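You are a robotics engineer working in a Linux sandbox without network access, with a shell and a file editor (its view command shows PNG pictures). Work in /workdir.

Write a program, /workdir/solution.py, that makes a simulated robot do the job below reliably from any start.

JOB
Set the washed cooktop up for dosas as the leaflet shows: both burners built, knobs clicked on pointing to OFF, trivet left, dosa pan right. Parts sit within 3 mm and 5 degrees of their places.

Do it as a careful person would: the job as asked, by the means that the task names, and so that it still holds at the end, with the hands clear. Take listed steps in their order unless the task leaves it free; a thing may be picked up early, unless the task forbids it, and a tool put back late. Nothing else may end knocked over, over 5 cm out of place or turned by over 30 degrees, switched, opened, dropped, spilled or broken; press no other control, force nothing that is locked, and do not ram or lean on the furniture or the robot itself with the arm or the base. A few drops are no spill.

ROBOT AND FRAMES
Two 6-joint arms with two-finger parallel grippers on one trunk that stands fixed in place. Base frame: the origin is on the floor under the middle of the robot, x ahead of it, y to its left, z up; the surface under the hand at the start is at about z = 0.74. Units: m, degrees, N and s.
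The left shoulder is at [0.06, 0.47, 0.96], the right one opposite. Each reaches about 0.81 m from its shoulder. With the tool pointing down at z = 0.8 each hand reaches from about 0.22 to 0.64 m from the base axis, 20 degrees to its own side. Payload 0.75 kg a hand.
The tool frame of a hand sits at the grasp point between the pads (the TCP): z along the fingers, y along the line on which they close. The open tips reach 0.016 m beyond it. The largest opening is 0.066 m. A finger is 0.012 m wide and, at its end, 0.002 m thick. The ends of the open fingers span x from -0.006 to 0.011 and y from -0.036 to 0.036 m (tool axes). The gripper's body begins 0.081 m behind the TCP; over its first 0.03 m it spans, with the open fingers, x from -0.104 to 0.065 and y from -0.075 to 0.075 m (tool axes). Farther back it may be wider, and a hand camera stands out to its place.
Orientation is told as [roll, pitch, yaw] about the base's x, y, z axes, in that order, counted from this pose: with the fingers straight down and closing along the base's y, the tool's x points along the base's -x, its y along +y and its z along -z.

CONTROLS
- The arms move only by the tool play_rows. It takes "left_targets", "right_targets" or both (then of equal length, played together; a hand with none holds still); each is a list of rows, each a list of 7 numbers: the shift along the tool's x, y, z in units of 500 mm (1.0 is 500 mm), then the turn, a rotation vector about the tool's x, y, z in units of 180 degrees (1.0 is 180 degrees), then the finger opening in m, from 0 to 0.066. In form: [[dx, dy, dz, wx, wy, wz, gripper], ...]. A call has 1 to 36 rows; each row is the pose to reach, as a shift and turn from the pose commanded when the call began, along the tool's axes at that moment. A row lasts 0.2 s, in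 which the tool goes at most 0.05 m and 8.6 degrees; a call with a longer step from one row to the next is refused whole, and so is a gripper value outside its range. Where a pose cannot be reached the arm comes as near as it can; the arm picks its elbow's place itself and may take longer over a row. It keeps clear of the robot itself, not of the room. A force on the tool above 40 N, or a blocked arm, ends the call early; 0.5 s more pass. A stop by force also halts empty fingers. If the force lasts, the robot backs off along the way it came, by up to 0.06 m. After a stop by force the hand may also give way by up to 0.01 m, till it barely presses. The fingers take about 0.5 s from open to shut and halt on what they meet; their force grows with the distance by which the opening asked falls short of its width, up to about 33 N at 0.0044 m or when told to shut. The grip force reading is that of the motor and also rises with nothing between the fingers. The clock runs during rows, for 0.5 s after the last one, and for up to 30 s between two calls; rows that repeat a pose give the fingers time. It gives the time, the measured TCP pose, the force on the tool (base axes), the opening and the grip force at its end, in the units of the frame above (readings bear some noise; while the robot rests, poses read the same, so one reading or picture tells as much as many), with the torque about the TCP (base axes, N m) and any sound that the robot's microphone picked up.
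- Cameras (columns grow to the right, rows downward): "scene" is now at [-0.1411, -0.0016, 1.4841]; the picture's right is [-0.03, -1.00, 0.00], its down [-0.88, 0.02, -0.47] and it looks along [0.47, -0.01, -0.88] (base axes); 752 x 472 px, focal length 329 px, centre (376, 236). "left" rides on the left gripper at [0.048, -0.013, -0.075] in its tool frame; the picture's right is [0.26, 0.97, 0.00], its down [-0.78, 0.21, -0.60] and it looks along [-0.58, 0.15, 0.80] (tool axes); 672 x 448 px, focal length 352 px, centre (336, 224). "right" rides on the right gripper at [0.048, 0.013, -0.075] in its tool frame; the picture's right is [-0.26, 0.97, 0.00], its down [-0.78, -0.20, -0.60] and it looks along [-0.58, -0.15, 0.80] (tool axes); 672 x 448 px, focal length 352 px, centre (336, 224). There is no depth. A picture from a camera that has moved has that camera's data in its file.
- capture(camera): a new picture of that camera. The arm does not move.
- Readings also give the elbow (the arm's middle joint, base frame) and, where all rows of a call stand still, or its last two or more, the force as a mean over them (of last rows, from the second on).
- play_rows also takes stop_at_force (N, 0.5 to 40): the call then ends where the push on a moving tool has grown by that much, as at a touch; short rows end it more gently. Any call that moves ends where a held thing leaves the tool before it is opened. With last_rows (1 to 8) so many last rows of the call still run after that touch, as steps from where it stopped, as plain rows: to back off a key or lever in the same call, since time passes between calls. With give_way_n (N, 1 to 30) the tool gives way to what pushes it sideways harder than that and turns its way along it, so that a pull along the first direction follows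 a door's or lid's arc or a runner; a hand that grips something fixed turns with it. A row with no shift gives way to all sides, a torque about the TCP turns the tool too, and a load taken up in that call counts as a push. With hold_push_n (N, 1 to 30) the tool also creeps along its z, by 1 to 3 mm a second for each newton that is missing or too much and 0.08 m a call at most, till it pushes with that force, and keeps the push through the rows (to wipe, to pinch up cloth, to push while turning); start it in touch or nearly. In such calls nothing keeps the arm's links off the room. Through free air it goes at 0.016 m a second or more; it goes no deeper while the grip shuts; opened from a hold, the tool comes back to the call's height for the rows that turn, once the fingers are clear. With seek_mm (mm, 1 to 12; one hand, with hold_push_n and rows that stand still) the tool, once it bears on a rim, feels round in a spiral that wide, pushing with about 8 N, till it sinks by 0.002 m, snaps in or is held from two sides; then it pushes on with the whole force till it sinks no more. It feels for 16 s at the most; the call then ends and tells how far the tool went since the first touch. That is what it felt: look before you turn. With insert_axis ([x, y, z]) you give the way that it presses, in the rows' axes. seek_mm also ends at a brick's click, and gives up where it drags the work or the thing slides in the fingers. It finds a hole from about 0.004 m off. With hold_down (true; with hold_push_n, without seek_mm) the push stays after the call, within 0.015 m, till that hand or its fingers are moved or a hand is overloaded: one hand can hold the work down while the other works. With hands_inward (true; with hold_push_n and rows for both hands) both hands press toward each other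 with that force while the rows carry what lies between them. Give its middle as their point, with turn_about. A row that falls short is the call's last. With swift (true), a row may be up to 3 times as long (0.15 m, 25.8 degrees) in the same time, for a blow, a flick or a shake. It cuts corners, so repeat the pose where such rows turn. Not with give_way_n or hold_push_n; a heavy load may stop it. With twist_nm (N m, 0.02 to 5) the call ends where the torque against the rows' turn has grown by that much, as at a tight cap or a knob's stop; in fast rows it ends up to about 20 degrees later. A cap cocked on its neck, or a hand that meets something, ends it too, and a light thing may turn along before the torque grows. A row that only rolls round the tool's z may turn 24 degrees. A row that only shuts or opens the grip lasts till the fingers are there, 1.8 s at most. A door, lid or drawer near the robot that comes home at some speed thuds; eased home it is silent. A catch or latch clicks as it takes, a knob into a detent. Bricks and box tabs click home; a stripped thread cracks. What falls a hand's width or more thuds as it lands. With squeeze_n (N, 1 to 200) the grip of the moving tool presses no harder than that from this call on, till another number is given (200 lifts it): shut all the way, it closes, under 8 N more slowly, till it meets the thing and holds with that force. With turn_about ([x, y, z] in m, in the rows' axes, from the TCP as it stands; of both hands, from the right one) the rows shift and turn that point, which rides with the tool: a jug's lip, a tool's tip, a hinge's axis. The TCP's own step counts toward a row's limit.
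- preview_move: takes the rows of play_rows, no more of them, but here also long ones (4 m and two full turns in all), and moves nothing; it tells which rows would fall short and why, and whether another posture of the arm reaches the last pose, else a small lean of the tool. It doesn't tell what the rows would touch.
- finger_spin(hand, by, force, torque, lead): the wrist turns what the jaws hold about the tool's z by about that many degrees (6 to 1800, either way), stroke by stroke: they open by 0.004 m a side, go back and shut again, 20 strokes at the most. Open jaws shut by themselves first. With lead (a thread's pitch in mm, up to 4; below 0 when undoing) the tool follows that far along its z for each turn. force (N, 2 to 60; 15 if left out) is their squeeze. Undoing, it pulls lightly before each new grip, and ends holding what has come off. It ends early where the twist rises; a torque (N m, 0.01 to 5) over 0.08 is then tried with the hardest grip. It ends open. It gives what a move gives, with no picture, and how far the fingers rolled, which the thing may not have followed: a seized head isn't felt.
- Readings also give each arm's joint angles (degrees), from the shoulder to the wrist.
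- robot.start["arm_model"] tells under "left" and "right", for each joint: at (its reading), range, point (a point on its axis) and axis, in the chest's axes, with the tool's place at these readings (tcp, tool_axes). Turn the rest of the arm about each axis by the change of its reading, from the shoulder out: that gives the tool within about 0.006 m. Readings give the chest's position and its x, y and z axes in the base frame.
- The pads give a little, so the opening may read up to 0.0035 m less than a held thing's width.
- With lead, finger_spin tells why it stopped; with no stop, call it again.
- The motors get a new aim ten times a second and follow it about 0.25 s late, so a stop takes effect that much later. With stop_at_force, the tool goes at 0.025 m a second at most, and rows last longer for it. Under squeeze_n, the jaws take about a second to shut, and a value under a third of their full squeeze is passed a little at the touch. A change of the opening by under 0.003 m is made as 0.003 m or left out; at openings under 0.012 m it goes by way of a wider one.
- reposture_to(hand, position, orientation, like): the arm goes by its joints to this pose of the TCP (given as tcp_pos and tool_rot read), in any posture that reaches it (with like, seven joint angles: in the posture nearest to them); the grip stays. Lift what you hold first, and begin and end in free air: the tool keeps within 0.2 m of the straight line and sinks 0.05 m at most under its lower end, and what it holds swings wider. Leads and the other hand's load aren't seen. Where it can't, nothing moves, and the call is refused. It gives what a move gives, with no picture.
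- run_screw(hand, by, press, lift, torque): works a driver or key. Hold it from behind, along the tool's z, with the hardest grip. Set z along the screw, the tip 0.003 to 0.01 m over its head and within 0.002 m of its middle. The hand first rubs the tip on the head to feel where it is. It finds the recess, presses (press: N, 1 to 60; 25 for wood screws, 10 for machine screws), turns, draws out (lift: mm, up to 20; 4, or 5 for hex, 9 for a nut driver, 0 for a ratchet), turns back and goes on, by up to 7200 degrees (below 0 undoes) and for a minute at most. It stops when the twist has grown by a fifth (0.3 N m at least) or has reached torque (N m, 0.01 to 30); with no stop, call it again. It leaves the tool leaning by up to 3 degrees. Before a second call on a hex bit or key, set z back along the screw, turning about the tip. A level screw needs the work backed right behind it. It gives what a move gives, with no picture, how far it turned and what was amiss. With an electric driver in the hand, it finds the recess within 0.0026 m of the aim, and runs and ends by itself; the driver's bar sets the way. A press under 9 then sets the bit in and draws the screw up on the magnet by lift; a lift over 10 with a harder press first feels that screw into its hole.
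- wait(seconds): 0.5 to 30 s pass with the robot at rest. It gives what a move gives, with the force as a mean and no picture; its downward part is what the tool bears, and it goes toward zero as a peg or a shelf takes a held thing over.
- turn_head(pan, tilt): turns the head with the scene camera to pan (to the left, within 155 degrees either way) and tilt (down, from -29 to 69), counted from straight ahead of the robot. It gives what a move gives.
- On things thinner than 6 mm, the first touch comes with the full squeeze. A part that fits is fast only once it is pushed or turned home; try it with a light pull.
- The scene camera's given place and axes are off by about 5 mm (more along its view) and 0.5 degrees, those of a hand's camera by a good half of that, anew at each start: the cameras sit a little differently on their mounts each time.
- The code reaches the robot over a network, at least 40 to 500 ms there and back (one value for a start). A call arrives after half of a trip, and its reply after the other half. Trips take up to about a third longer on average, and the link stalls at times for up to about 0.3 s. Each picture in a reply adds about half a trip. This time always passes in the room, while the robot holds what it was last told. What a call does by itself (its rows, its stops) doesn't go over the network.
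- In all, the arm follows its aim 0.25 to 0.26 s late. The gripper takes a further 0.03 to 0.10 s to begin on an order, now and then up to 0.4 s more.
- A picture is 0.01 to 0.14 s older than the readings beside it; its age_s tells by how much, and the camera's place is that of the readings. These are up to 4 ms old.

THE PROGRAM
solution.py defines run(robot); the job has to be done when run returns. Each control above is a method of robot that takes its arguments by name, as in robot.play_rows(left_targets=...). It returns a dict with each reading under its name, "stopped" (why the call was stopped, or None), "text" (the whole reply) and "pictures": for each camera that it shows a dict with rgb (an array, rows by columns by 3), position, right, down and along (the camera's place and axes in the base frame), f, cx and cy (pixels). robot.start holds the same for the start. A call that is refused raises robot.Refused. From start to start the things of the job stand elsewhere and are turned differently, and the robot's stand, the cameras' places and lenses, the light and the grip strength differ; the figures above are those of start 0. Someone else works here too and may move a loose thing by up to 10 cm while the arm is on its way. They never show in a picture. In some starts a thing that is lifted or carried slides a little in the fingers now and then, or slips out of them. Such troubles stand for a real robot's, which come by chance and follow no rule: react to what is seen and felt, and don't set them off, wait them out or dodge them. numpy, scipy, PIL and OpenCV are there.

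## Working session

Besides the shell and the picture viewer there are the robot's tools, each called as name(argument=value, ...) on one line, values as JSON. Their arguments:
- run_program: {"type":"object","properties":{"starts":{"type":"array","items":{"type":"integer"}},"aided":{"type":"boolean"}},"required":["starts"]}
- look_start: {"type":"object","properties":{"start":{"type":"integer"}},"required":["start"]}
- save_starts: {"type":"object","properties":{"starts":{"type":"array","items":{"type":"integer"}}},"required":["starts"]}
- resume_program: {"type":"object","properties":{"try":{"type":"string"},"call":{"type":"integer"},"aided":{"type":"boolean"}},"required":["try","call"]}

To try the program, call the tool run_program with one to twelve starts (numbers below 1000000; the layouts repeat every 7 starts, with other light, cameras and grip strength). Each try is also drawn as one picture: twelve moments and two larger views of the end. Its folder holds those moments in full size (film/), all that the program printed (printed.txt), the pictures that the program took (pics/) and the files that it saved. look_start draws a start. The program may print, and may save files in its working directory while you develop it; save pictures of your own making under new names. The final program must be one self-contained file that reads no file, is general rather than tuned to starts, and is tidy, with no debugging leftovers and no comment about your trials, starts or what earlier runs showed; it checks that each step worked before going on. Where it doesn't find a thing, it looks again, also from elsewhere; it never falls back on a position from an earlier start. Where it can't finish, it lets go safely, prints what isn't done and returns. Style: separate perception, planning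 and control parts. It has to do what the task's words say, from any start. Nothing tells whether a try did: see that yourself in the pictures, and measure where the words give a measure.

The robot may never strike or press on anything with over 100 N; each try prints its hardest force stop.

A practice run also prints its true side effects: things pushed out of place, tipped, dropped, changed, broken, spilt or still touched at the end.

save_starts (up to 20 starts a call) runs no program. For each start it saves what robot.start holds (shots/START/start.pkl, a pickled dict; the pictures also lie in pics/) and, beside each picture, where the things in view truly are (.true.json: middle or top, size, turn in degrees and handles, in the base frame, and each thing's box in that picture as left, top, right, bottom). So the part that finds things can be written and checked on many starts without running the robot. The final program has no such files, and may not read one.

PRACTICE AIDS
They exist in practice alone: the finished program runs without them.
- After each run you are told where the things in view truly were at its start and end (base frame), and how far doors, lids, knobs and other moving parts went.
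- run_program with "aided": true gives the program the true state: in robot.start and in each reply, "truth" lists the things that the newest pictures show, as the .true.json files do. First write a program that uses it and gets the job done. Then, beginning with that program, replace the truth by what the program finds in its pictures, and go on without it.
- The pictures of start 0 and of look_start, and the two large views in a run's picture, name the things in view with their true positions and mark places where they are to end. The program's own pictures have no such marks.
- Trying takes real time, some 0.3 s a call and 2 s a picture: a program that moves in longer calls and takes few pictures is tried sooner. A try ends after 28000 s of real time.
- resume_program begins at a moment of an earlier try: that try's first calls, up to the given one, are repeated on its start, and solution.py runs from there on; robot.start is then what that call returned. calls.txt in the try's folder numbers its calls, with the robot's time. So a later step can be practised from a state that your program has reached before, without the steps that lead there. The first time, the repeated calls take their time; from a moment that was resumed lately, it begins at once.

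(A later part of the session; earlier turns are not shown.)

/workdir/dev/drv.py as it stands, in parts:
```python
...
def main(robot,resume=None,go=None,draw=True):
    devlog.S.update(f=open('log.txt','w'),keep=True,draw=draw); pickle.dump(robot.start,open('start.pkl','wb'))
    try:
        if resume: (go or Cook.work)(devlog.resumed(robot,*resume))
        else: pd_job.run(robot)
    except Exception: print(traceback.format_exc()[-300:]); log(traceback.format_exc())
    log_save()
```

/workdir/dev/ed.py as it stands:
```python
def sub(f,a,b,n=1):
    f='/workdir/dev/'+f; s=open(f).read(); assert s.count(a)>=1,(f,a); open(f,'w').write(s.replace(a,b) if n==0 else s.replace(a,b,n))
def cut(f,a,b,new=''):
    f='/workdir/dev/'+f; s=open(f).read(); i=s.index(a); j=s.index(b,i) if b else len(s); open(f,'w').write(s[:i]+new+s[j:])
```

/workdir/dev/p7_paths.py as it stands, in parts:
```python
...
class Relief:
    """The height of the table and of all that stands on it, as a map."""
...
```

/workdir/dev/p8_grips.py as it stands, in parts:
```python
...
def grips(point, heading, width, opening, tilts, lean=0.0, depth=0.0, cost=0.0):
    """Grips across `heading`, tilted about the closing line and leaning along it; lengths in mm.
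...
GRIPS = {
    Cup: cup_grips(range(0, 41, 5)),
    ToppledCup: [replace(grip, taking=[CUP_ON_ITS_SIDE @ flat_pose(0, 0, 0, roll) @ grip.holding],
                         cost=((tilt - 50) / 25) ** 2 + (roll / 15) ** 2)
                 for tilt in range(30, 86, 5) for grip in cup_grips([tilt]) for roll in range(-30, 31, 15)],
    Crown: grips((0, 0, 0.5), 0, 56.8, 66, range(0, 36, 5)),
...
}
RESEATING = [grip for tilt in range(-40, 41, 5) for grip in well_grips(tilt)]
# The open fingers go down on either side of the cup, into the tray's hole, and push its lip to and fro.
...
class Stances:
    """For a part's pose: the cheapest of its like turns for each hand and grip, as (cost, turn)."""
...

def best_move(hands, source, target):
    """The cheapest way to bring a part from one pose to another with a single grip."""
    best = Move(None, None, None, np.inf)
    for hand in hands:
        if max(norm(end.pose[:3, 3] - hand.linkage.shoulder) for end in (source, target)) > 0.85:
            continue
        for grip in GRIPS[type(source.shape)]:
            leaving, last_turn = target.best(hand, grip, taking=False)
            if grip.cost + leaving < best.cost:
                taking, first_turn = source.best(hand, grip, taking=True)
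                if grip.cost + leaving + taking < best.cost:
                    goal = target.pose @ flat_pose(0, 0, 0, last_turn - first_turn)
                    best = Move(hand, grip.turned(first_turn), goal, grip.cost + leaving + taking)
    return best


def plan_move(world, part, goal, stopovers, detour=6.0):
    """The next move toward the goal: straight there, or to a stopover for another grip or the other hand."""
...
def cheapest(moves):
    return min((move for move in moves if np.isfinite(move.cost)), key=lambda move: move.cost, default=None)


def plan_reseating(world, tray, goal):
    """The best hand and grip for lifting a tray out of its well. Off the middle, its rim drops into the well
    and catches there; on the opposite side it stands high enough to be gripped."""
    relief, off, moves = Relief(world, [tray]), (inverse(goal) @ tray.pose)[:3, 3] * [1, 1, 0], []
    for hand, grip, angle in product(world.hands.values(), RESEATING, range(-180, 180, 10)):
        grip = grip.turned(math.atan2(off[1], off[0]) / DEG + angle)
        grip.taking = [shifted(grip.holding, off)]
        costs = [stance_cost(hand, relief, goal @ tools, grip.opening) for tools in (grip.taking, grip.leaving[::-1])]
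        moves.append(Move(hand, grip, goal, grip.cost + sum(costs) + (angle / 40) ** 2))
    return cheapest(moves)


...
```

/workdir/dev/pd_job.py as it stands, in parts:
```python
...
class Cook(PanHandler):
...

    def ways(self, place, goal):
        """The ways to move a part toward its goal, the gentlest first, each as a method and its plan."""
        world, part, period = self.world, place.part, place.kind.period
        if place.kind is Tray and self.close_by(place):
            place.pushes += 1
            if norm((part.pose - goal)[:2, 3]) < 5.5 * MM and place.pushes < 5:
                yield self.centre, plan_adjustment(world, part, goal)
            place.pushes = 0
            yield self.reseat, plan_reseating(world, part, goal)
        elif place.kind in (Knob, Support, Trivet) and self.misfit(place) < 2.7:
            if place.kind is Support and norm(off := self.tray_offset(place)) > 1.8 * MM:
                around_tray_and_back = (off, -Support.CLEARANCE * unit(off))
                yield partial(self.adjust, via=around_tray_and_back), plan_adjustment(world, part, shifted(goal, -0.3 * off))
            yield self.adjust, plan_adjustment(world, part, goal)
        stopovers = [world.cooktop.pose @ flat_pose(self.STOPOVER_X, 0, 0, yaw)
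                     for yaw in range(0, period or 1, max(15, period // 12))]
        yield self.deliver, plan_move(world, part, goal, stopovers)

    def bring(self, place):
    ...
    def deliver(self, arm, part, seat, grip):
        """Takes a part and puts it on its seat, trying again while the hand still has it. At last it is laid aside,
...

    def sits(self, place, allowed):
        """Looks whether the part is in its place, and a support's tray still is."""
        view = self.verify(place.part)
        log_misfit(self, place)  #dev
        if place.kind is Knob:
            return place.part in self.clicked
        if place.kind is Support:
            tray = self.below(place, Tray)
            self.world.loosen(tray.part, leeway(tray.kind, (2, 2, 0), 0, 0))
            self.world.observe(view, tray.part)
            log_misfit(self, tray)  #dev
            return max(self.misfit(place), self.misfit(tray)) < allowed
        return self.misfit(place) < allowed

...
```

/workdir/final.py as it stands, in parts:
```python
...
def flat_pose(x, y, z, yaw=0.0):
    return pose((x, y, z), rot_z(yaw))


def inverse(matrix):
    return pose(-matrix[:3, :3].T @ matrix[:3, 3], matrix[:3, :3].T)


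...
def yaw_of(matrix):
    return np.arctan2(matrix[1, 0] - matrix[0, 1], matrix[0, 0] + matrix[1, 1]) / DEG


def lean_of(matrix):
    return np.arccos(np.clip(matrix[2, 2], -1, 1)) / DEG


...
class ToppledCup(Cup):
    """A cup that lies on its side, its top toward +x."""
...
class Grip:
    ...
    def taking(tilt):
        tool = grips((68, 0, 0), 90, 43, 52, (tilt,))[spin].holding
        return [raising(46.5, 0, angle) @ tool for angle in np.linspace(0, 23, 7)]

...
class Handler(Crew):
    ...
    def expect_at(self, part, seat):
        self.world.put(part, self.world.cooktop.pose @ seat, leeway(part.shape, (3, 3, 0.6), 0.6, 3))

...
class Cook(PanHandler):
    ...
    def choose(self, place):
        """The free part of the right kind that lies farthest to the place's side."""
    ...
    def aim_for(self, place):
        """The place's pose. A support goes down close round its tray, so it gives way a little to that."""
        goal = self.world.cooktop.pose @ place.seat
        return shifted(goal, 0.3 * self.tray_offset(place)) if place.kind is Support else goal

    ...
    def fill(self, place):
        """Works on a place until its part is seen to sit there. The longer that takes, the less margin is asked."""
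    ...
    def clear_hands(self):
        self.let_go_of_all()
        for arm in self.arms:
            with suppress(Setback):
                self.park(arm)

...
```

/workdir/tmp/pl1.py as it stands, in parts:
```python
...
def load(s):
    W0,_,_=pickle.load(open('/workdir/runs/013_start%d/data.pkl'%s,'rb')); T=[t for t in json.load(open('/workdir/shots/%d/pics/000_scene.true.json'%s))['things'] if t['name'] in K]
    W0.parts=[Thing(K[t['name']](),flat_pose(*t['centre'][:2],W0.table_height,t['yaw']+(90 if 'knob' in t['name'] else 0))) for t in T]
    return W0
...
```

```bash
cd /workdir; cat dev/pa_looks.py; cat dev/drv.py; cat tmp/t_topple.py; grep -v "settle\|sighting\|short" runs/090_start90/log.txt | cut -c1-220 | head -120
```

```text
from p9_arm import *  #dev

# ======================================================================================
# Control 2: looking.
# ======================================================================================


class Crew:
    """Both arms and the cameras, working on one picture of the world."""
    HEAD_TILT = 52
    # Poses over the cooktop for calibrating a hand: x, y toward its own side, z, tilt, spin.
    CALIBRATION = ((-0.13, 0.165, 0.10, 5, -100), (-0.13, 0.165, 0.10, 5, -15), (-0.15, 0.0, 0.12, 25, 0),
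                   (-0.13, 0.165, 0.10, 5, 75), (-0.12, 0.02, 0.13, 32, 155), (-0.02, 0.135, 0.13, 35, 155))
    SURVEY = ((0.3, 0), (0.3, -0.24), (0.3, 0.24), (0.32, -0.48), (0.32, 0.48), (0.63, 0.42), (0.63, -0.42),
              (0.25, 0.1), (0.25, -0.1), (0.55, 0.1), (0.55, -0.2), (0.45, -0.62), (0.45, 0.6))

    def __init__(self, robot, shapes):
        self.link = Link(robot)
        self.world = World(robot.start, shapes)
        self.arms = [Arm(self.link, hand) for hand in self.world.hands.values()]
        self.seated, self.clicked, self.last_seen = set(), set(), {}

    def arm_of(self, hand):
        return next(arm for arm in self.arms if arm.hand is hand)

    def rest_pose(self, arm):
        return pose((0.28, 0.52 * arm.hand.side, 1.08), tool_facing(0, 0, 0))

    def travel(self, arm, target, carried=None, without=(), pace=FAST):
        for other in self.arms:
            if other is not arm:
                self.park(other)
        self.take_route(arm, target, carried, without, pace)

    def take_route(self, arm, target, carried=None, without=(), pace=FAST):
        legs = route(arm.hand, Relief(self.world, without), arm.tool, target, carried)
        if legs is None:
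            raise Setback("there is no clear way")
        arm.follow(legs, pace)

    def park(self, arm):
        if norm(arm.tool[:3, 3] - self.rest_pose(arm)[:3, 3]) > 0.06:
            self.take_route(arm, self.rest_pose(arm))

    def snap(self, arm):
        return self.world.view(self.link.capture(arm.name), arm.hand, arm.gap)

    def glance(self):
        """A view from the head, with the cooktop taken in."""
        view = self.world.view(self.link.capture("scene"), self.world.head)
        self.world.observe(view, self.world.cooktop)
        return view

    def overview(self):
        for arm in self.arms:
            self.park(arm)
        return self.world.view(self.link.capture("scene"), self.world.head)

    def find_cooktop(self):
        for arm in self.arms:
            arm.reposture(self.rest_pose(arm))
        for tilt in (self.HEAD_TILT, self.HEAD_TILT - 8, self.HEAD_TILT + 8):
            self.link.call("turn_head", pan=0, tilt=tilt)
            view = self.world.view(self.link.capture("scene"), self.world.head)
            self.world.put(self.world.cooktop, flat_pose(0.61, -0.03, 0.835), spread((40, 40, 3), (0.05, 0.05, 3)))
            if self.world.observe(view, self.world.cooktop):
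                return view
        raise Setback("the cooktop is not in sight")

    def calibrate(self, arm):
        """Finds the camera's seat and the joints' offsets from several looks at the cooktop."""
        hand, pictures = arm.hand, []
        for x, y, z, tilt, spin in self.CALIBRATION:
            point = apply(self.world.cooktop.pose, (x, y * hand.side, z))
            tool = pose(point, tool_facing(heading_to(hand, point), tilt, spin * hand.side))
            if joint_margin(hand.joints_for(tool)) > 0:
                self.travel(arm, tool)
                pictures.append(self.link.capture(arm.name))
        if len(pictures) < 3 or not hand.find_mount(pictures, arm.gap):
            raise Setback("a hand camera can't be calibrated")
        world = self.world
        pictures.sort(key=lambda picture: -world.match(world.view(picture, hand, arm.gap), world.cooktop))
        fits = [world.observe(world.view(picture, hand, arm.gap), world.cooktop, 1.3) for picture in pictures]
        log("calibrated", arm.name, hand.errors[:8], self.world.cooktop.pose[:3, 3] / MM)  #dev
        if sum(fit is not None for fit in fits) < 3:
            raise Setback("an arm can't be calibrated")

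    def get_bearings(self, arm):
        """A new view, with the cooktop and the burners' cups taken in."""
        view = self.snap(arm)
        self.world.observe(view, self.world.cooktop)
        for part in self.seated:
            if type(part.shape) in (Cup, Crown) and self.world.share_in_sight(view, part) > 0.5:
                self.world.observe(view, part)
        return view

    def inspect(self, point, distance=0.32, elevation=80, heading=None):
        """A view of a point through the hand camera that gets there best."""
        relief = Relief(self.world)
        arms = sorted(self.arms, key=lambda arm: norm(arm.hand.linkage.shoulder - point))
        for arm, farther in product(arms, (0, 0.05, 0.1)):
            for tool in viewpoints(arm.hand, relief, point, distance + farther, elevation, heading)[:3]:
                if route(arm.hand, relief, arm.tool, tool) is not None:
                    arm.opening = OPEN
                    self.travel(arm, tool)
                    return self.get_bearings(arm)
        raise Setback("a place can't be looked at")

    def spot(self, view, part):
        """Finds a part where it is expected, or close by."""
        if self.world.observe(view, part):
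            return True
        wider = slack(part.pose, (6, 2, 5), (1.5, 7, 1.5)) if part.holder else leeway(part.shape, (9, 9, 1), 1, 7)
        self.world.loosen(part, wider)
        if self.world.observe(view, part, strictness=1.1):
            log("WIDER", part.shape.name, 0); log_truth(self, part, "wider")  #dev
            return True
        self.world.loosen(part, -wider)
        return False

    def verify(self, part):
        """Looks down on a part that has been let go. If it isn't there, it may have come to rest askew."""
        top = apply(part.pose, part.shape.height * UP)
        views = []
        for distance, elevation in ((0.14 + part.shape.radius, 90), (0.3, 70)):
            views.append(self.inspect(top, distance, elevation))
            if self.world.observe(views[-1], part):
                return views[-1]
        self.world.loosen(part, leeway(part.shape, (10, 10, 0), 1, 10) + part.shape.askew)
        if not all([self.world.observe(view, part) for view in views]):
            self.miss(part, fallen=True)
            raise Setback(f"the {part.shape.name} is not where it was put")
        return views[0]

    def review(self, view):
        """Follows the loose parts that lie in plain sight; those that aren't there count as missing."""
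        for part in self.world.parts:
            if part.pose is not None and part.holder is None and part not in self.seated:
                if self.world.share_in_sight(view, part) > 0.7 and not self.spot(view, part):
                    self.miss(part)

    def miss(self, part, fallen=False):
        log("MISSING", part.shape.name, part.pose[:3, 3] / MM)  #dev
        self.last_seen[part], part.pose, part.holder = part.pose[:3, 3], None, None
        part.fallen |= fallen

    def survey(self, parts):
        """Looks for those of the parts that are missing: where they were last seen, from the head, and then
        all over the table."""
        world = self.world

        def missing():
            return [part for part in parts if part.pose is None]

        for part, heading in product(missing(), (None, 90, -90)):
            if part.pose is None and part in self.last_seen:
                point = np.r_[self.last_seen[part][:2], floors(world, self.last_seen[part][None])]
                with suppress(Setback):
                    discover(world, self.inspect(point, elevation=65 if heading else 80, heading=heading), point)
        if missing():
            discover(world, self.overview())
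        for x, y in self.SURVEY:
            if missing():
                with suppress(Setback):
                    view = self.inspect(np.array([x, y, world.table_height]))
                    self.review(view)
                    discover(world, view)
        for part in missing():
            part.fallen = True
from pd_job import *
import pd_job,devlog,pickle,traceback
def main(robot,resume=None,go=None,draw=True):
    devlog.S.update(f=open('log.txt','w'),keep=True,draw=draw); pickle.dump(robot.start,open('start.pkl','wb'))
    try:
        if resume: (go or Cook.work)(devlog.resumed(robot,*resume))
        else: pd_job.run(robot)
    except Exception: print(traceback.format_exc()[-300:]); log(traceback.format_exc())
    log_save()
import sys; sys.path.insert(0,'/workdir/dev')
from drv import *
import glob
CK=[('068_start4',208),('068_start4',354),('068_start5',192),('068_start6',212),('068_start6',360)]
def go(c):
    for p in c.world.parts:
        if p.pose is None: p.fallen=True
    for place in c.places[:2]: c.fill(place)
    c.clear_hands()
def run(robot):
    def t(ck): return pickle.load(open('/workdir/runs/%s/state_%03d.pkl'%ck,'rb'))[1].link.readings['time_s']
    ck=min(CK,key=lambda ck:abs(t(ck)-robot.start['time_s'])); print(ck,t(ck),robot.start['time_s'])
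    main(robot,ck,go,draw=True)
[4 5s]   fit scene cooktop  OK sup 0.866 len 316 sur 1.43 [-23.24 -25.05  10.15   0.02  -0.11  -0.47] sd [0.9  0.24 0.85 0.15 0.14 0.14]
[16 34s] mount left 0.971 [-1.13 -1.43 -6.08 -0.    0.12  0.04]
[16 34s]   fit left cooktop  OK sup 0.953 len 615 sur 1.23 [-8.08 -0.49 -0.47 -0.45 -0.43 -0.62] sd [0.05 0.04 0.06 0.02 0.04 0.02]
[16 34s]   fit left cooktop  OK sup 0.946 len 376 sur 1.1 [-1.14 -1.08  0.49 -0.18  0.19 -0.08] sd [0.07 0.05 0.18 0.07 0.06 0.02]
[16 34s]   fit left cooktop  OK sup 0.934 len 482 sur 1.25 [ 1.64  0.25 -0.17  0.22 -0.23  0.03] sd [0.08 0.06 0.09 0.04 0.03 0.03]
[16 34s]   fit left cooktop  OK sup 0.928 len 330 sur 1.61 [0.97 0.32 0.62 0.14 0.01 0.06] sd [0.15 0.07 0.24 0.09 0.1  0.06]
[16 34s]   fit left cooktop  OK sup 0.912 len 460 sur 1.44 [-0.16  0.11 -0.68 -0.04  0.17 -0.06] sd [0.04 0.08 0.14 0.06 0.06 0.02]
[16 34s]   fit left cooktop  OK sup 0.854 len 425 sur 0.28 [ 0.05  0.11  0.01 -0.02  0.01  0.04] sd [0.06 0.07 0.1  0.04 0.05 0.03]
[16 34s] calibrated left [ 0.11 -0.2  -0.14 -0.4   1.03  1.16 -0.08  0.03] [584.04 -49.5  836.86]
[29 72s] mount right 0.974 [ 1.14 -1.32 -0.19 -0.1  -0.21  0.15]
[29 72s]   fit right cooktop  OK sup 0.941 len 336 sur 1.02 [ 4.48  3.37  3.92  2.36  1.33 -2.12] sd [0.21 0.11 0.45 0.18 0.09 0.08]
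[29 72s]   fit right cooktop  OK sup 0.915 len 603 sur 1.59 [-0.71 -2.57 -0.66 -0.26 -0.3   0.05] sd [0.06 0.05 0.07 0.02 0.04 0.02]
[29 72s]   fit right cooktop  OK sup 0.9 len 331 sur 1.07 [-0.54  0.02  0.36  0.2   0.03  0.05] sd [0.08 0.05 0.27 0.08 0.06 0.03]
[29 72s]   fit right cooktop  OK sup 0.893 len 497 sur 1.37 [ 0.26  0.87  0.84 -0.   -0.15 -0.01] sd [0.07 0.05 0.08 0.04 0.04 0.03]
[29 72s]   fit right cooktop  OK sup 0.869 len 448 sur 0.765 [-0.03  0.6   0.31  0.09 -0.07  0.07] sd [0.04 0.08 0.14 0.06 0.06 0.02]
[29 72s]   fit right cooktop  OK sup 0.84 len 456 sur 0.898 [-0.3  -0.34  0.19 -0.03 -0.06 -0.02] sd [0.07 0.08 0.12 0.04 0.05 0.03]
[29 72s] calibrated right [ 0.34 -0.21  0.16 -1.64  0.19 -1.57  0.    0.06] [583.78 -50.59 837.02]
[31 81s]   fit scene dosa pan  OK sup 0.927 len 104 sur 1.4 [-6.52  5.51  1.01 -0.35 -0.09  0.76] sd [1.13 1.69 1.53 0.23 0.26 0.38]
[31 81s] found Pan [ 647.96 -514.33  743.99] 23 0.358 1.6 False
[31 81s]   fit scene pan support  OK sup 0.93 len 236 sur 1.51 [-0.58 -0.04  2.93 -0.02 -0.29  0.06] sd [1.26 0.23 1.38 0.22 0.21 0.29]
[31 81s] found Support [375.47 454.17 744.84] 38.9 0.274 2.06 False
[31 81s]   fit scene pan support  OK sup 0.918 len 170 sur 0.799 [-2.14 -1.05  0.92 -0.01 -0.24  0.04] sd [1.78 0.49 1.52 0.26 0.23 0.39]
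[31 81s] found Support [671.01 347.14 743.9 ] 13.5 0.209 2.03 False
[31 81s]   fit scene drip tray  OK sup 0.646 len 163 sur 0.418 [0.25 0.19 0.69 0.09 0.03 0.01] sd [1.   0.59 1.61 0.36 0.37 0.13]
[31 81s] found Tray [284.93 222.76 743.86] 0.00347 0.0797 2.15 False
[31 81s]   fit scene drip tray  OK sup 0.599 len 180 sur 0.271 [ 0.11  0.08  0.11 -0.06 -0.09 -0.  ] sd [1.08 1.16 1.69 0.3  0.34 0.13]
[31 81s] found Tray [ 308.55 -474.82  743.47] -0.00167 0.102 2 False
[31 81s]   fit scene trivet  OK sup 0.533 len 112 sur 0.248 [ 0.04  0.02  0.39  0.   -0.06  0.04] sd [0.91 1.11 1.84 0.41 0.39 0.81]
[31 81s] found Trivet [ 243.11 -285.47  743.7 ] -88.4 0.0557 1.48 False
[31 81s]   fit scene burner cup  OK sup 0.801 len 63 sur 0.266 [ 0.08 -0.01 -0.18 -0.01 -0.11 -0.  ] sd [1.29 0.53 1.74 0.38 0.4  0.13]
[31 81s] found Cup [315.61  73.77 743.35] -7.87e-05 0.0946 1.78 False
[31 81s]   fit scene burner cup  OK sup 0.788 len 62 sur 0.248 [-0.08 -0.03 -0.2  -0.03 -0.09 -0.  ] sd [1.32 0.53 1.72 0.39 0.4  0.13]
[31 81s] found Cup [335.71 -23.59 743.32] -0.000383 0.0853 1.75 False
[31 81s]   fit scene burner crown  OK sup 0.796 len 75 sur 0.284 [-0.21  0.03 -0.43  0.01  0.05  0.  ] sd [1.07 0.43 1.81 0.41 0.41 0.13]
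[31 81s] found Crown [248.32 -67.76 743.09] 0.000451 0.0604 1.77 False
[31 81s]   fit scene burner crown  OK sup 0.794 len 91 sur 0.262 [ 0.26 -0.17 -0.38  0.02  0.05  0.  ] sd [1.16 0.55 1.74 0.41 0.41 0.13]
[31 81s] found Crown [ 333.89 -154.96  743.12] 0.00113 0.0582 1.76 False
[31 81s]   fit scene knob  OK sup 0.731 len 21 sur 0.0961 [ 0.3   0.57  0.02  0.   -0.01 -0.2 ] sd [1.04 1.18 1.85 0.41 0.41 2.98]
[31 81s] found Knob [ 238.76 -169.91  743.4 ] -88.4 0.00519 1.63 False
[31 81s]   fit scene knob  OK sup 0.688 len 20 sur 0.348 [-0.32  0.14  0.    0.03  0.   -1.34] sd [1.52 0.68 1.84 0.41 0.42 3.02]
[31 81s] found Knob [230.91  55.26 743.38] 22.5 0.0307 1.52 False
[31 81s] CHECKPOINT 31
[31 81s] ===== left burner cup left  deliver tilt 25 25 w 57.4 cost 1.95 goal [  0.  135.  -69.9] -40
[33 115s]   fit left burner cup  OK sup 0.827 len 245 sur 0.672 [ 0.29  0.08 -1.02  0.12  0.04  0.01] sd [0.26 0.14 0.24 0.13 0.16 0.25]
[35 118s]   fit left burner cup  OK sup 0.816 len 332 sur 0.947 [ 0.48 -0.35 -0.3  -0.03 -0.03  0.11] sd [0.13 0.07 0.08 0.07 0.09 0.22]
[36 121s] TRUTH before Cup [317.  74. 776.] z [740. 813.] yaw -100 tilt 0 | est-true [-1.15 -0.06  2.12] dyaw 0 lean 0.0902
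[37 124s] at grip [-0.92  0.27  0.9  -0.2   0.09 -0.13] dz -0.426
[38 126s] gap 56.4 33.3
[38 126s] aside [ 0.  0. 12.]
[40 129s]   fit left burner cup held OK sup 0.613 len 280 sur 0.369 [ 0.71  0.27  0.44  0.02 -0.56 -0.06] sd [0.08 0.08 0.08 0.09 0.06 3.73]
[40 129s] gap 56.4 in hand [-0.41 -0.13  0.87 -0.11 -0.65 -0.26] [2.4, -3.1, -1.7]
[40 129s] INHAND lifted true [13.03  0.16 21.86] est [12.5  -0.06 21.86]
[40 129s] TRUTH lifted Cup [317.  71. 817.] z [780. 854.] yaw -101 tilt 1 | est-true [-0.67 -0.28  2.34] dyaw 0 lean 0.714
[42 136s]   fit left cooktop  OK sup 0.911 len 117 sur 1.43 [ 0.64  0.25  0.77 -0.05 -0.06  0.03] sd [0.42 0.1  0.19 0.08 0.1  0.16]
[42 136s]   fit left burner cup held OK sup 0.661 len 281 sur 0.813 [-0.76  0.4  -0.29  0.3   0.63 -0.01] sd [0.11 0.07 0.05 0.07 0.08 3.77]
[42 136s] gap 56.4 in hand [-1.16  0.25  0.58  0.19 -0.01 -0.27] [5.4, -3.3, -2.8]
[44 139s]   fit left cooktop  OK sup 0.878 len 132 sur 0.815 [-0.09  0.1  -0.19 -0.01  0.03  0.02] sd [0.38 0.08 0.14 0.06 0.07 0.15]
[44 139s]   fit left burner cup held OK sup 0.682 len 281 sur 1.33 [-0.1  -0.48  0.01 -0.41  0.03  0.  ] sd [0.11 0.08 0.05 0.08 0.08 3.78]
[44 139s] INHAND hover true [13.15  0.18 21.71] est [13.   -0.07 21.94]
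[44 139s] TRUTH hover Cup [584.  85. 834.] z [797. 870.] yaw -140 tilt 0 | est-true [-1.14 -0.39  1.98] dyaw 0 lean 0.407
[47 146s] down [ 0.59 -0.12  0.16] [-0.06 -0.14 -0.05] [3.5, -3.3, -0.6]
[49 148s] INHAND down true [12.82  0.5  22.  ] est [13.   -0.07 21.94]
[49 148s] TRUTH down Cup [586.  85. 801.] z [764. 837.] yaw -140 tilt 0 | est-true [-1.66 -0.38  2.09] dyaw 0 lean 0.137
[53 159s]   fit left cooktop  OK sup 0.663 len 274 sur 0.817 [ 0.41 -0.05  0.32  0.01 -0.04  0.01] sd [0.41 0.1  0.33 0.13 0.15 0.17]
[53 159s]   fit left burner cup  OK sup 0.846 len 223 sur 0.779 [ 0.4   0.22  0.49 -0.03  0.05  0.  ] sd [0.41 0.41 0.21 0.36 0.37 0.18]
[53 159s] MISFIT left burner cup [ 0.45 -0.09  0.42] lean 0.0562 yaw 0
[53 159s] TRUTH left Cup [586.  85. 800.] z [764. 837.] yaw -140 tilt 0 | est-true [-1.52 -0.39  3.16] dyaw 0 lean 0.0676
[53 159s] CHECKPOINT 53
[53 159s] ===== right burner cup right  deliver tilt 15 15 w 57.4 cost 1.01 goal [   0.  -135.   -69.9] 50
[56 174s]   fit right burner cup  OK sup 0.765 len 207 sur 0.841 [ 0.58  0.52  0.53  0.04 -0.17 -0.01] sd [0.39 0.36 0.27 0.32 0.34 0.2 ]
[58 177s]   fit right burner cup  BAD sup 0.019 len 228 sur 0.281 [-0.12  0.06 -0.   -0.   -0.    0.  ] sd [0.42 0.47 0.49 0.33 0.35 0.19]
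[58 177s]   fit right burner cup  BAD sup 0.0723 len 229 sur 0.73 [ 5.48  3.55 -0.02 -0.06  0.07 -0.  ] sd [1.09 1.09 0.74 1.01 1.02 0.21]
[58 177s] MISSING burner cup [335.68 -22.91 742.54]
[58 177s] SETBACK the burner cup is not where it was
[61 188s]   fit right cooktop  OK sup 0.815 len 246 sur 1.25 [-0.12  0.34  0.15  0.17 -0.12 -0.01] sd [0.1  0.13 0.24 0.08 0.12 0.04]
[61 188s]   fit right burner cup  OK sup 0.663 len 122 sur 1.03 [-0.27  0.03 -1.58  0.02 -0.05 -0.01] sd [0.54 0.23 0.94 0.42 0.36 0.35]
[61 188s] found ToppledCup [345.38 -92.82 740.87] -82.1 0.0429 1.48 False
[61 188s] MISSING burner cup [345.38 -92.82 740.87]
[61 188s] SETBACK no grip on the burner cup is in reach
[63 200s]   fit right cooktop  OK sup 0.864 len 315 sur 1.04 [ 0.29  0.51  0.73  0.11 -0.14  0.  ] sd [0.09 0.08 0.19 0.07 0.07 0.03]
[63 200s]   fit right burner cup  OK sup 0.776 len 166 sur 1.14 [-0.01 -0.04 -1.74  0.01 -0.04  0.04] sd [0.17 0.23 0.69 0.41 0.25 0.27]
[63 200s] found ToppledCup [345.5  -92.65 740.79] -82 0.0415 1.72 False
[63 200s] MISSING burner cup [345.5  -92.65 740.79]
[63 200s] SETBACK no grip on the burner cup is in reach
[65 206s]   fit right cooktop  OK sup 0.869 len 323 sur 1.01 [-0.01 -0.16 -0.2   0.   -0.02 -0.  ] sd [0.08 0.08 0.16 0.06 0.06 0.03]
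[65 206s]   fit right burner cup  OK sup 0.787 len 167 sur 1.04 [-0.01 -0.03 -1.57  0.01 -0.07  0.04] sd [0.17 0.22 0.67 0.41 0.25 0.27]
[65 206s] found ToppledCup [345.5  -92.83 740.97] -81.9 0.0647 1.74 False
[65 206s] MISSING burner cup [345.5  -92.83 740.97]
[65 206s] SETBACK no grip on the burner cup is in reach
[67 212s]   fit right cooktop  OK sup 0.867 len 316 sur 0.665 [ 0.04  0.11  0.1   0.01 -0.    0.01] sd [0.08 0.08 0.15 0.06 0.05 0.03]
[67 212s]   fit right burner cup  OK sup 0.777 len 166 sur 0.827 [-0.01 -0.02 -1.22  0.   -0.08  0.01] sd [0.16 0.22 0.67 0.41 0.25 0.26]
[67 212s] found ToppledCup [345.55 -92.67 741.31] -82 0.0761 1.73 False
[67 212s] MISSING burner cup [345.55 -92.67 741.31]
[67 212s] SETBACK no grip on the burner cup is in reach
[69 219s]   fit right cooktop  OK sup 0.867 len 318 sur 0.763 [ 0.04 -0.15 -0.03 -0.   -0.01 -0.  ] sd [0.08 0.08 0.14 0.05 0.05 0.03]
[69 219s]   fit right burner cup  OK sup 0.786 len 166 sur 0.987 [-0.01 -0.02 -1.46  0.   -0.08  0.02] sd [0.17 0.22 0.68 0.41 0.25 0.27]
[69 219s] found ToppledCup [345.56 -92.85 741.07] -82 0.0823 1.74 False
[69 219s] MISSING burner cup [345.56 -92.85 741.07]
[69 219s] SETBACK no grip on the burner cup is in reach
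[71 226s]   fit right cooktop  OK sup 0.864 len 306 sur 0.504 [0.05 0.08 0.01 0.01 0.   0.  ] sd [0.08 0.08 0.15 0.05 0.05 0.03]
[71 226s]   fit right burner cup  OK sup 0.791 len 166 sur 1.08 [ 0.01 -0.03 -1.62  0.   -0.04  0.02] sd [0.17 0.22 0.67 0.41 0.25 0.26]
[71 226s] found ToppledCup [345.52 -92.67 740.91] -82 0.0416 1.76 False
[71 226s] MISSING burner cup [345.52 -92.67 740.91]
[71 226s] SETBACK no grip on the burner cup is in reach
[73 232s]   fit right cooktop  OK sup 0.867 len 325 sur 1.19 [-0.07 -0.25  0.01 -0.01 -0.   -0.01] sd [0.07 0.08 0.13 0.05 0.05 0.03]
[73 232s]   fit right burner cup  OK sup 0.794 len 166 sur 0.953 [-0.01 -0.02 -1.43  0.   -0.05  0.02] sd [0.17 0.22 0.67 0.41 0.25 0.26]
[73 232s] found ToppledCup [345.43 -92.93 741.06] -82 0.0477 1.76 False
[73 232s] MISSING burner cup [345.43 -92.93 741.06]
[73 232s] SETBACK no grip on the burner cup is in reach
[75 239s]   fit right cooktop  OK sup 0.861 len 303 sur 0.68 [ 0.02  0.12 -0.05  0.02 -0.01 -0.  ] sd [0.08 0.08 0.15 0.05 0.05 0.03]
[75 239s]   fit right burner cup  OK sup 0.783 len 166 sur 1.03 [-0.01 -0.03 -1.5   0.   -0.12  0.01] sd [0.17 0.22 0.67 0.41 0.25 0.27]
[75 239s] found ToppledCup [345.54 -92.64 740.98] -82 0.117 1.74 False
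[75 239s] MISSING burner cup [345.54 -92.64 740.98]
[75 239s] SETBACK no grip on the burner cup is in reach
[77 245s]   fit right cooktop  OK sup 0.864 len 318 sur 0.709 [-0.13 -0.01  0.    0.    0.    0.  ] sd [0.07 0.08 0.14 0.05 0.05 0.03]
[77 245s]   fit right burner cup  OK sup 0.795 len 166 sur 0.949 [ 0.   -0.03 -1.43  0.   -0.03  0.03] sd [0.16 0.22 0.67 0.4  0.25 0.26]
[77 245s] found ToppledCup [345.39 -92.77 741.03] -81.9 0.027 1.76 False
[77 245s] MISSING burner cup [345.39 -92.77 741.03]
[77 245s] SETBACK no grip on the burner cup is in reach
[79 252s]   fit right cooktop  OK sup 0.866 len 318 sur 0.542 [-0.1   0.03  0.    0.01 -0.    0.  ] sd [0.07 0.08 0.13 0.05 0.05 0.03]
```

```bash
cd /workdir/dev; python3 - <<'E'
from ed import *
sub('p8_grips.py','''RESEATING = [''','''BY_THE_STEM = [replace(grip, holding=inverse(CUP_ON_ITS_SIDE) @ grip.holding) for lean in range(-30, 31, 15)
               for grip in grips((-23, 0, 19), 0, 30, 42, range(0, 51, 10), lean, depth=8, cost=(lean / 20) ** 2)]
RESEATING = [''')
sub('p8_grips.py','''def best_move(hands, source, target):''','''def best_move(hands, source, target, choice=None):''')
sub('p8_grips.py','''        for grip in GRIPS[type(source.shape)]:''','''        for grip in choice or GRIPS[type(source.shape)]:''')
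sub('p8_grips.py','''def plan_reseating(''','''def plan_clearing(world, cup, goal, stopovers):
    """Where a toppled cup's body can't be got at, it is first moved by its stem to a stopover, still lying."""
    relief, hands = Relief(world, [cup]), world.hands.values()
    source, target, moves = Stances(relief, cup.shape, cup.pose), Stances(relief, Cup(), goal), []
    for stopover in stopovers:
        middle = Stances(relief, cup.shape, stopover)
        first = best_move(hands, source, middle, BY_THE_STEM)
        if np.isfinite(first.cost):
            moves.append(replace(first, cost=first.cost + best_move(hands, middle, target).cost))
    return cheapest(moves)


def plan_reseating(''')
sub('pd_job.py','''        stopovers = [world.cooktop.pose @ flat_pose(self.STOPOVER_X, 0, 0, yaw)
                     for yaw in range(0, period or 1, max(15, period // 12))]
        yield self.deliver, plan_move(world, part, goal, stopovers)
''','''        yield self.deliver, plan_move(world, part, goal, self.stopovers(place.kind.period))
        if isinstance(part.shape, ToppledCup):
            yield self.lay_clear, plan_clearing(world, part, goal, self.stopovers(ToppledCup.period))
''')
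sub('pd_job.py','''        world, part, period = self.world, place.part, place.kind.period
''','''        world, part = self.world, place.part
''')
sub('pd_job.py','''    def ways(self, place, goal):''','''    def stopovers(self, period):
        return [self.world.cooktop.pose @ flat_pose(self.STOPOVER_X, 0, 0, yaw)
                for yaw in range(0, period or 1, max(15, period // 12))]

    def ways(self, place, goal):''')
sub('pd_job.py','''    def sits(self, place, allowed):''','''    def lay_clear(self, arm, cup, seat, grip):
        self.deliver(arm, cup, seat, grip)
        cup.shape = ToppledCup()
        self.expect_at(cup, seat)

    def sits(self, place, allowed):''')
E
cat p7_paths.py; cat devlog.py
```

```text
from p6_search import *  #dev

# ======================================================================================
# Planning 1: what stands in the way, and paths that keep clear of it.
# ======================================================================================

OPEN = 0.066
FINGERTIP = np.array([0.0042, 0.0, 0.016])
EASE = 0.012 * UP


def lattice(xs, ys, zs, step=0.015):
    axes = [np.linspace(low, high, int(np.ceil((high - low) / step)) + 1) for low, high in (xs, ys, zs)]
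    return block(*axes)


def shell(xs, ys, zs):
    points = lattice(xs, ys, zs)
    return points[np.isclose(points[:, :, None], np.array([xs, ys, zs])).any((1, 2))]


BODY = np.vstack([shell((-0.104, 0.065), (-0.075, 0.075), (-0.115, -0.081)),
                  shell((0.03, 0.07), (-0.035, 0.035), (-0.1, -0.066)),
                  lattice((-0.11, 0.07), (-0.06, 0.06), (-0.15, -0.15), 0.03),
                  lattice((-0.05, 0.05), (-0.05, 0.05), (-0.24, -0.24), 0.05)])


def finger_points(gap, shares=(0, 0.1, 0.2, 0.35, 0.5, 0.75, 1, 1.25)):
    """Points along the edges of both fingers, in the tool frame."""
    tip = np.array([(-0.6, 0, 16), (9, 0, 16), (9, 2.5, 16), (-0.6, 2.5, 16)])
    root = np.array([(-21, 5, -40), (21, 5, -40), (21, 27, -40), (-21, 27, -40)])
    points = np.vstack([tip + share * (root - tip) for share in shares])
    return np.vstack([Fingers(gap).points(points, side) for side in (-1, 1)])


class Relief:
    """The height of the table and of all that stands on it, as a map."""
    CELL, CORNER, SIZE = 0.0025, np.array([-0.3, -1.0]), (600, 800)

    def __init__(self, world, without=()):
        cooktop = world.cooktop.pose
        self.heights = np.full(self.SIZE, world.table_height, np.float32)
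        self.paint(apply(cooktop, Cooktop.hulls[0]))
        for y in (-Cooktop.BURNER_Y, Cooktop.BURNER_Y):
            self.paint(apply(cooktop, rim_points(Cooktop.WELL_RADIUS, Cooktop.SOCKET_TOP, 40, (0, y))), sunk=True)
            self.paint(apply(cooktop, rim_points(0.004, 0.017, 8, (Cooktop.DIAL_X, y))))
        for hull in Cooktop.SURROUNDINGS:
            self.paint(apply(cooktop, hull))
        for hull in (PLATFORM, *ARM_BASES):
            self.paint(hull)
        for part in world.parts:
            if part.pose is not None and part.holder is None and part not in without:
                for hull in part.shape.hulls:
                    self.paint(apply(part.pose, hull))
        self._widened = {}

    def cells(self, points):
        return np.rint((points[..., :2] - self.CORNER) / self.CELL).astype(np.int32)

    def paint(self, hull, sunk=False):
        cells = self.cells(hull).clip(0, np.subtract(self.SIZE, 1))
        low, high = cells.min(0), cells.max(0) + 1
        patch, top = self.heights[low[0]:high[0], low[1]:high[1]], hull[:, 2].max()
        mask = np.zeros(patch.shape, np.uint8)
        cv2.fillConvexPoly(mask, cv2.convexHull(np.int32((cells - low)[:, ::-1])), 1)
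        patch[(mask > 0) & (sunk | (patch < top))] = top

    def above(self, points, berth):
        """The points' heights over the highest thing within `berth` of each."""
        radius = round(berth / self.CELL)
        if radius not in self._widened:
            self._widened[radius] = widened(self.heights, radius)
        cells = self.cells(points).clip(0, np.subtract(self.SIZE, 1))
        return points[..., 2] - self._widened[radius][cells[..., 0], cells[..., 1]]


def leg_through(hand, tools):
    """The joints through tool poses that lie close together, or None if they leave the arm's range."""
    leg = [hand.joints_for(tool) for tool in tools]
    margins = [joint_margin(joints) for joints in leg]
    if not min(margins) > min(margins[0] - 2, -4) or np.abs(np.diff(leg, axis=0)).max() > 60:
        return None
    return np.array(leg)


def improved(joints, miss, free):
    """The joints after a step of the free ones that makes `miss(joints)` least."""
    steps = np.eye(6)[free]
    slopes = np.array([miss(joints + 0.01 * step) - miss(joints) for step in steps]).T / 0.01
    return joints - np.linalg.lstsq(slopes, miss(joints), rcond=None)[0] @ steps


def with_joint_at_rest(hand, leg, resting):
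    """A leg that takes the fingertips the same way; the hand turns a little instead of that joint."""
    def miss(joints):
        here = hand.tool(joints)
        return np.r_[apply(here, FINGERTIP) - apply(wanted, FINGERTIP), 0.02 * difference(wanted, here)[3:]]

    steps, free = [leg[0]], np.delete(range(6), resting)
    for wanted in map(hand.tool, leg[1:]):
        steps.append(reduce(lambda joints, _: improved(joints, miss, free), range(3), steps[-1]))
    return np.array(steps)


def straight(hand, first, last):
    shift, rotation = last[:3, 3] - first[:3, 3], turn_vector(first[:3, :3].T @ last[:3, :3])
    shares = np.linspace(0, 1, 2 + int(norm(shift) / 0.02 + norm(rotation) / 0.15))
    return leg_through(hand, [pose(first[:3, 3] + s * shift, first[:3, :3] @ turn(s * rotation)) for s in shares])


def sweep(hand, first, last, steady=False):
    """The joints from one pose to another at an even height; if `steady`, with no more tilting than is needed."""
    ends = [hand.joints_for(first), hand.joints_for(last)]
    if joint_margin(ends[1]) < -4:
        return None
    leg = []
    for share in np.linspace(0, 1, 3 + int(np.abs(ends[1] - ends[0]).max() / 5)):
        joints = ends[0] + share * (ends[1] - ends[0])
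        tool = hand.tool(joints)
        if steady:
            wrist, level = apply(tool, (0, 0, -HAND)), unit(first[2, :3] + share * (last[2, :3] - first[2, :3]))
            axes = turn(np.cross(tool[:3, :3] @ level, UP)) @ tool[:3, :3]
            tool = pose(wrist + HAND * axes[:, 2], axes)
        tool[2, 3] = first[2, 3] + share * (last[2, 3] - first[2, 3])
        evened = hand.joints_for(tool)
        leg.append(evened if joint_margin(evened) > -4 and np.abs(evened - joints).max() < 40 else joints)
    return np.array(leg)


def raised(hand, tool, height):
    """The pose lifted to a height, and drawn toward the shoulder where that is out of reach."""
    lifted = shifted(tool, UP * max(height - tool[2, 3], 0))
    inward = unit(hand.linkage.shoulder - apply(lifted, (0, 0, -HAND))) * [1, 1, 0]
    for back in np.arange(0, 0.1, 0.01):
        if joint_margin(hand.joints_for(shifted(lifted, back * inward))) > 0:
            return shifted(lifted, back * inward)
    return lifted


def route(hand, relief, first, last, carried=None, clearance=0.02):
    """Legs that lead up, across as low as is clear, and down again; None if there are none."""
    points = np.vstack([BODY, finger_points(OPEN)])
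    if carried is not None:
        points = np.vstack([points, apply(carried.pose, carried.shape.skin)])
    height = min(first[2, 3], last[2, 3])
    while height < 1.25:
        start, end = raised(hand, first, height), raised(hand, last, height)
        legs = [straight(hand, first, start), sweep(hand, start, end, carried is not None), straight(hand, end, last)]
        if any(leg is None for leg in legs):
            return None
        between = np.vstack([legs[1], (legs[1][1:] + legs[1][:-1]) / 2])
        room = min(relief.above(apply(hand.tool(joints), points), 0.015).min() for joints in between)
        if room >= clearance:
            return legs
        height += np.clip(clearance - room, 0.01, 0.03)
    return None


def way_out(relief, shape, part_pose):
    """The least shift that eases a part off the table and out from under and beside whatever stands higher."""
    points = apply(part_pose, shape.skin) + EASE
    for distance in np.arange(0, 0.041, 0.005) if part_pose[2, 3] < relief.heights.min() + 0.02 else ():
        shifts = [distance * rot_z(heading)[:, 0] for heading in range(0, 360, 20)]
        clear = [shift for shift in shifts if relief.above(points + shift, 0.0075).min() > 0]
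        if clear:
            return clear[np.argmax(np.array(clear) @ np.mean(clear, axis=0))] + EASE
    return EASE


def tool_facing(heading, tilt, spin):
    """Tool axes with the fingers leaning by `tilt` toward `heading`, then rolled by `spin`."""
    return rot_z(heading) @ rot_y(-tilt) @ rot_z(spin) @ FINGERS_DOWN


def heading_to(hand, point):
    x, y = point[:2] - hand.linkage.shoulder[:2]
    return math.atan2(y, x) / DEG


def viewpoints(hand, relief, target, distance, elevation=80, heading=None):
    """Tool poses, best first, from which the camera sees a point clear of the fingers."""
    sight = hand.mount[:3, :3] @ unit(np.array([0, -0.12, 1]))
    points, found = np.vstack([BODY, finger_points(OPEN)]), []
    for tilt in range(-30, 61, 10):
        for spin in range(-165, 166, 15):
            axes = tool_facing(heading_to(hand, target), tilt, spin)
            way = axes @ sight
            tool = pose(target - distance * way - axes @ hand.mount[:3, 3], axes)
            margin = joint_margin(hand.joints_for(tool))
            if margin > 3 and relief.above(apply(tool, points), 0.02).min() > 0.03:
                cost = abs(math.asin(-way[2]) / DEG - elevation) + 0.04 * abs(spin) + max(12 - margin, 0)
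                if heading is not None:
                    cost += 0.3 * abs(wrap(math.atan2(way[1], way[0]) / DEG - heading))
                found.append((cost, tool))
    return [tool for _, tool in sorted(found, key=lambda entry: entry[0])]
import numpy as np, pickle, time, cv2, os
np.set_printoptions(suppress=True,linewidth=220,precision=2)
U6=np.r_[[.001]*3,[np.pi/180]*3]
S=dict(f=None,calls=[],n=0,t=0,fits=0,draw=False,stdout=False,keep=False,start=None)
def fmt(a): return '%.3g'%a if isinstance(a,(float,np.floating)) and abs(a)<100 else '%.0f'%a if isinstance(a,(float,np.floating)) else str(a)
def log(*a):
    s='[%d %.0fs] '%(S['n'],S['t'])+' '.join(map(fmt,a))
    if S['stdout']: print(s)
    if S['f']: S['f'].write(s+'\n'); S['f'].flush()
def log_call(name,k,r):
    S['n']+=1; S['t']=r.get('time_s',S['t'])
    if S['keep']: S['calls'].append((name,k,r))
    if 'truth' in r: S['truth']=r['truth']
    if r.get('stopped'): log('STOP',name,r['stopped'])
    for l in r.get('text','').split('\n'):
        if any(w in l.lower() for w in ('sound','heard','click','thud','short','microph')): log('  >',l[:200])
def log_save():
    if S['keep']: pickle.dump(S['calls'],open('log.pkl','wb'))
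    if 'obs' in S: pickle.dump(S['obs'],open('obs.pkl','wb'))
def log_fit(world,view,thing,expected,fit,mask,good):
    from p0_geometry import difference
    log('  fit',view.camera.name,thing.shape.name,'held' if thing.holder else '','OK' if good else 'BAD','sup',fit.support,'len',round(fit.length),'sur',fit.surprise,difference(expected,fit.pose)/U6,'sd',np.sqrt(np.diag(fit.covariance))/U6)
    if thing.shape.name=='dosa pan' and S['draw']: S.setdefault('obs',[]).append(dict(n=S['n'],rgb=view.picture.rgb,f=view.picture.focal,c=view.picture.centre,expected=expected,pose=fit.pose,mask=mask,eye=view.eye,cam=view.camera.name,truth=S.get('truth'),cook=world.cooktop.pose.copy()))
    if S['draw']:
        from viz import overlay
        t0=time.process_time()
        os.makedirs('fits',exist_ok=True); a=overlay(view.picture,[(thing.shape,fit.pose,mask)],1.5)
        cv2.imwrite('fits/%03d_%s%s.jpg'%(S['n'],thing.shape.name.replace(' ','_'),'' if good else '_BAD'),a[:,:,::-1])
NAMES={'Cup':'burner cup','ToppledCup':'burner cup','Tray':'washed drip tray','Crown':'brass burner crown','Support':'washed pan support','Trivet':'washed trivet','Pan':'washed dosa pan','Knob':'cooktop knob'}
def log_truth(crew,part,label):
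    if 'truth' not in S: return
    from p0_geometry import apply,yaw_of,lean_of,wrap
    P=part.pose
    if part.holder is not None: P=[a for a in crew.arms if a.hand is part.holder][0].tool@P
    kind=type(part.shape).__name__; c=apply(P,(0,0,part.shape.height/2))
    T=[t for t in S['truth'] if t['name']==NAMES[kind]]
    if not T: return log('TRUTH',label,'not in view')
    t=min(T,key=lambda t:np.linalg.norm(c-t['centre'])); yaw=t['yaw']+(90 if kind=='Knob' else 0)
    if 'off' in S and part.holder is not None:
        from p0_geometry import inverse
        T=inverse(P@inverse(part.pose)); log('INHAND',label,'true',apply(T,np.array(t['centre'])+S['off'])*1000,'est',apply(T,c)*1000)
    if label=='before': S['off']=c-t['centre']
    log('TRUTH',label,kind,np.array(t['centre'])*1000,'z',np.array(t['foot_top_z'])*1000,'yaw',yaw,'tilt',t['tilt'],'| est-true',(c-t['centre'])*1000,'dyaw',wrap(yaw_of(P)-yaw,part.shape.period) if part.shape.period else 0,'lean',lean_of(P))

def checkpoint(crew):
    if not S['keep']: return
    r=crew.link.robot; crew.link.robot=None; rd=crew.link.readings; crew.link.readings={k:v for k,v in rd.items() if k!='pictures'}
    pickle.dump((S['n'],crew),open('state_%03d.pkl'%S['n'],'wb')); crew.link.robot=r; crew.link.readings=rd; log('CHECKPOINT',S['n'])
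def resumed(robot,run,n):
    import glob
    S['n'],crew=pickle.load(open(glob.glob('/workdir/runs/'+run+'*')[0]+'/state_%03d.pkl'%n,'rb')); crew.link.robot=robot; return crew

def log_misfit(c,place):
    from p0_geometry import inverse,yaw_of,lean_of,wrap
    m=inverse(c.world.cooktop.pose@place.seat)@place.part.pose; p=place.kind.period
    log('MISFIT',place.name,m[:3,3]*1000,'lean',lean_of(m),'yaw',wrap(yaw_of(m),p) if p else 0); log_truth(c,place.part,'left')

def why():
    import sys; return sys.exc_info()[1]
```

```bash
cd /workdir; cat > tmp/stem.py <<'E'
import sys; sys.path.insert(0,'/workdir/dev')
from drv import *
import time
n,c=pickle.load(open('runs/090_start90/state_053.pkl','rb'))
w=c.world; place=c.places[1]; cup=c.choose(place); place.part=cup
cup.shape=ToppledCup(); cup.pose=flat_pose(.3455,-.0928,w.table_height,-82)
goal=c.aim_for(place)
t=time.time(); print(plan_move(w,cup,goal,c.stopovers(0)),time.time()-t)
t=time.time(); m=plan_clearing(w,cup,goal,c.stopovers(360)); print(time.time()-t)
if m: print(m.hand.name,m.cost,180-lean_of(m.grip.taking[0]),yaw_of(m.goal),m.grip.cost)
E
python3 tmp/stem.py
```

```text
None 1.0852103233337402
0.9714324474334717
right 5.960839002267574 30.0 -60.07027886939866 2.25
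```

```bash
cd /workdir; cat > solution.py <<'E'
import sys; sys.path.insert(0,'/workdir/dev')
from drv import *
def go(c):
    c.fill(c.places[1]); c.clear_hands()
def run(robot):
    main(robot,('090_start90',53),go,draw=True)
E
cp solution.py tmp/t_stem.py
```

```text
(no output)
```

resume_program(try="090_start90", call=53, aided=true)

```text
start 90: the program ran to its end; ended at 293 s after 48 calls; force stops 0; side effects: none; picture: runs/091_start90/film.png
truly, at the start (base frame, m): burner cup middle [0.317, 0.074, 0.776], turned -100.0 degrees; washed drip tray middle [0.285, 0.223, 0.747], turned -89.0 degrees; brass burner crown middle [0.335, -0.155, 0.748], turned -97.0 degrees; washed pan support middle [0.674, 0.35, 0.755], turned -76.0 degrees; burner cup middle [0.337, -0.024, 0.776], turned -91.0 degrees; washed drip tray middle [0.31, -0.475, 0.747], turned -91.0 degrees; brass burner crown middle [0.25, -0.068, 0.748], turned -85.0 degrees; washed pan support middle [0.378, 0.457, 0.755], turned -51.0 degrees; washed trivet middle [0.244, -0.286, 0.745], turned -89.0 degrees; washed dosa pan middle [0.652, -0.515, 0.753], turned 23.0 degrees; cooktop knob middle [0.232, 0.055, 0.756], turned -71.0 degrees; cooktop knob middle [0.241, -0.171, 0.756], turned -179.0 degrees
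truly, at the end (base frame, m): burner cup middle [0.586, 0.085, 0.8], turned -140.0 degrees; washed drip tray middle [0.285, 0.223, 0.747], turned -89.0 degrees; brass burner crown middle [0.334, -0.159, 0.748], turned -96.0 degrees; washed pan support middle [0.674, 0.35, 0.755], turned -76.0 degrees; burner cup middle [0.585, -0.185, 0.8], turned 11.0 degrees; washed drip tray middle [0.31, -0.475, 0.747], turned -91.0 degrees; brass burner crown middle [0.25, -0.068, 0.748], turned -85.0 degrees; washed pan support middle [0.378, 0.457, 0.755], turned -51.0 degrees; washed trivet middle [0.244, -0.286, 0.745], turned -89.0 degrees; washed dosa pan middle [0.652, -0.515, 0.753], turned 23.0 degrees; cooktop knob middle [0.232, 0.055, 0.756], turned -71.0 degrees; cooktop knob middle [0.241, -0.171, 0.756], turned -179.0 degrees
```

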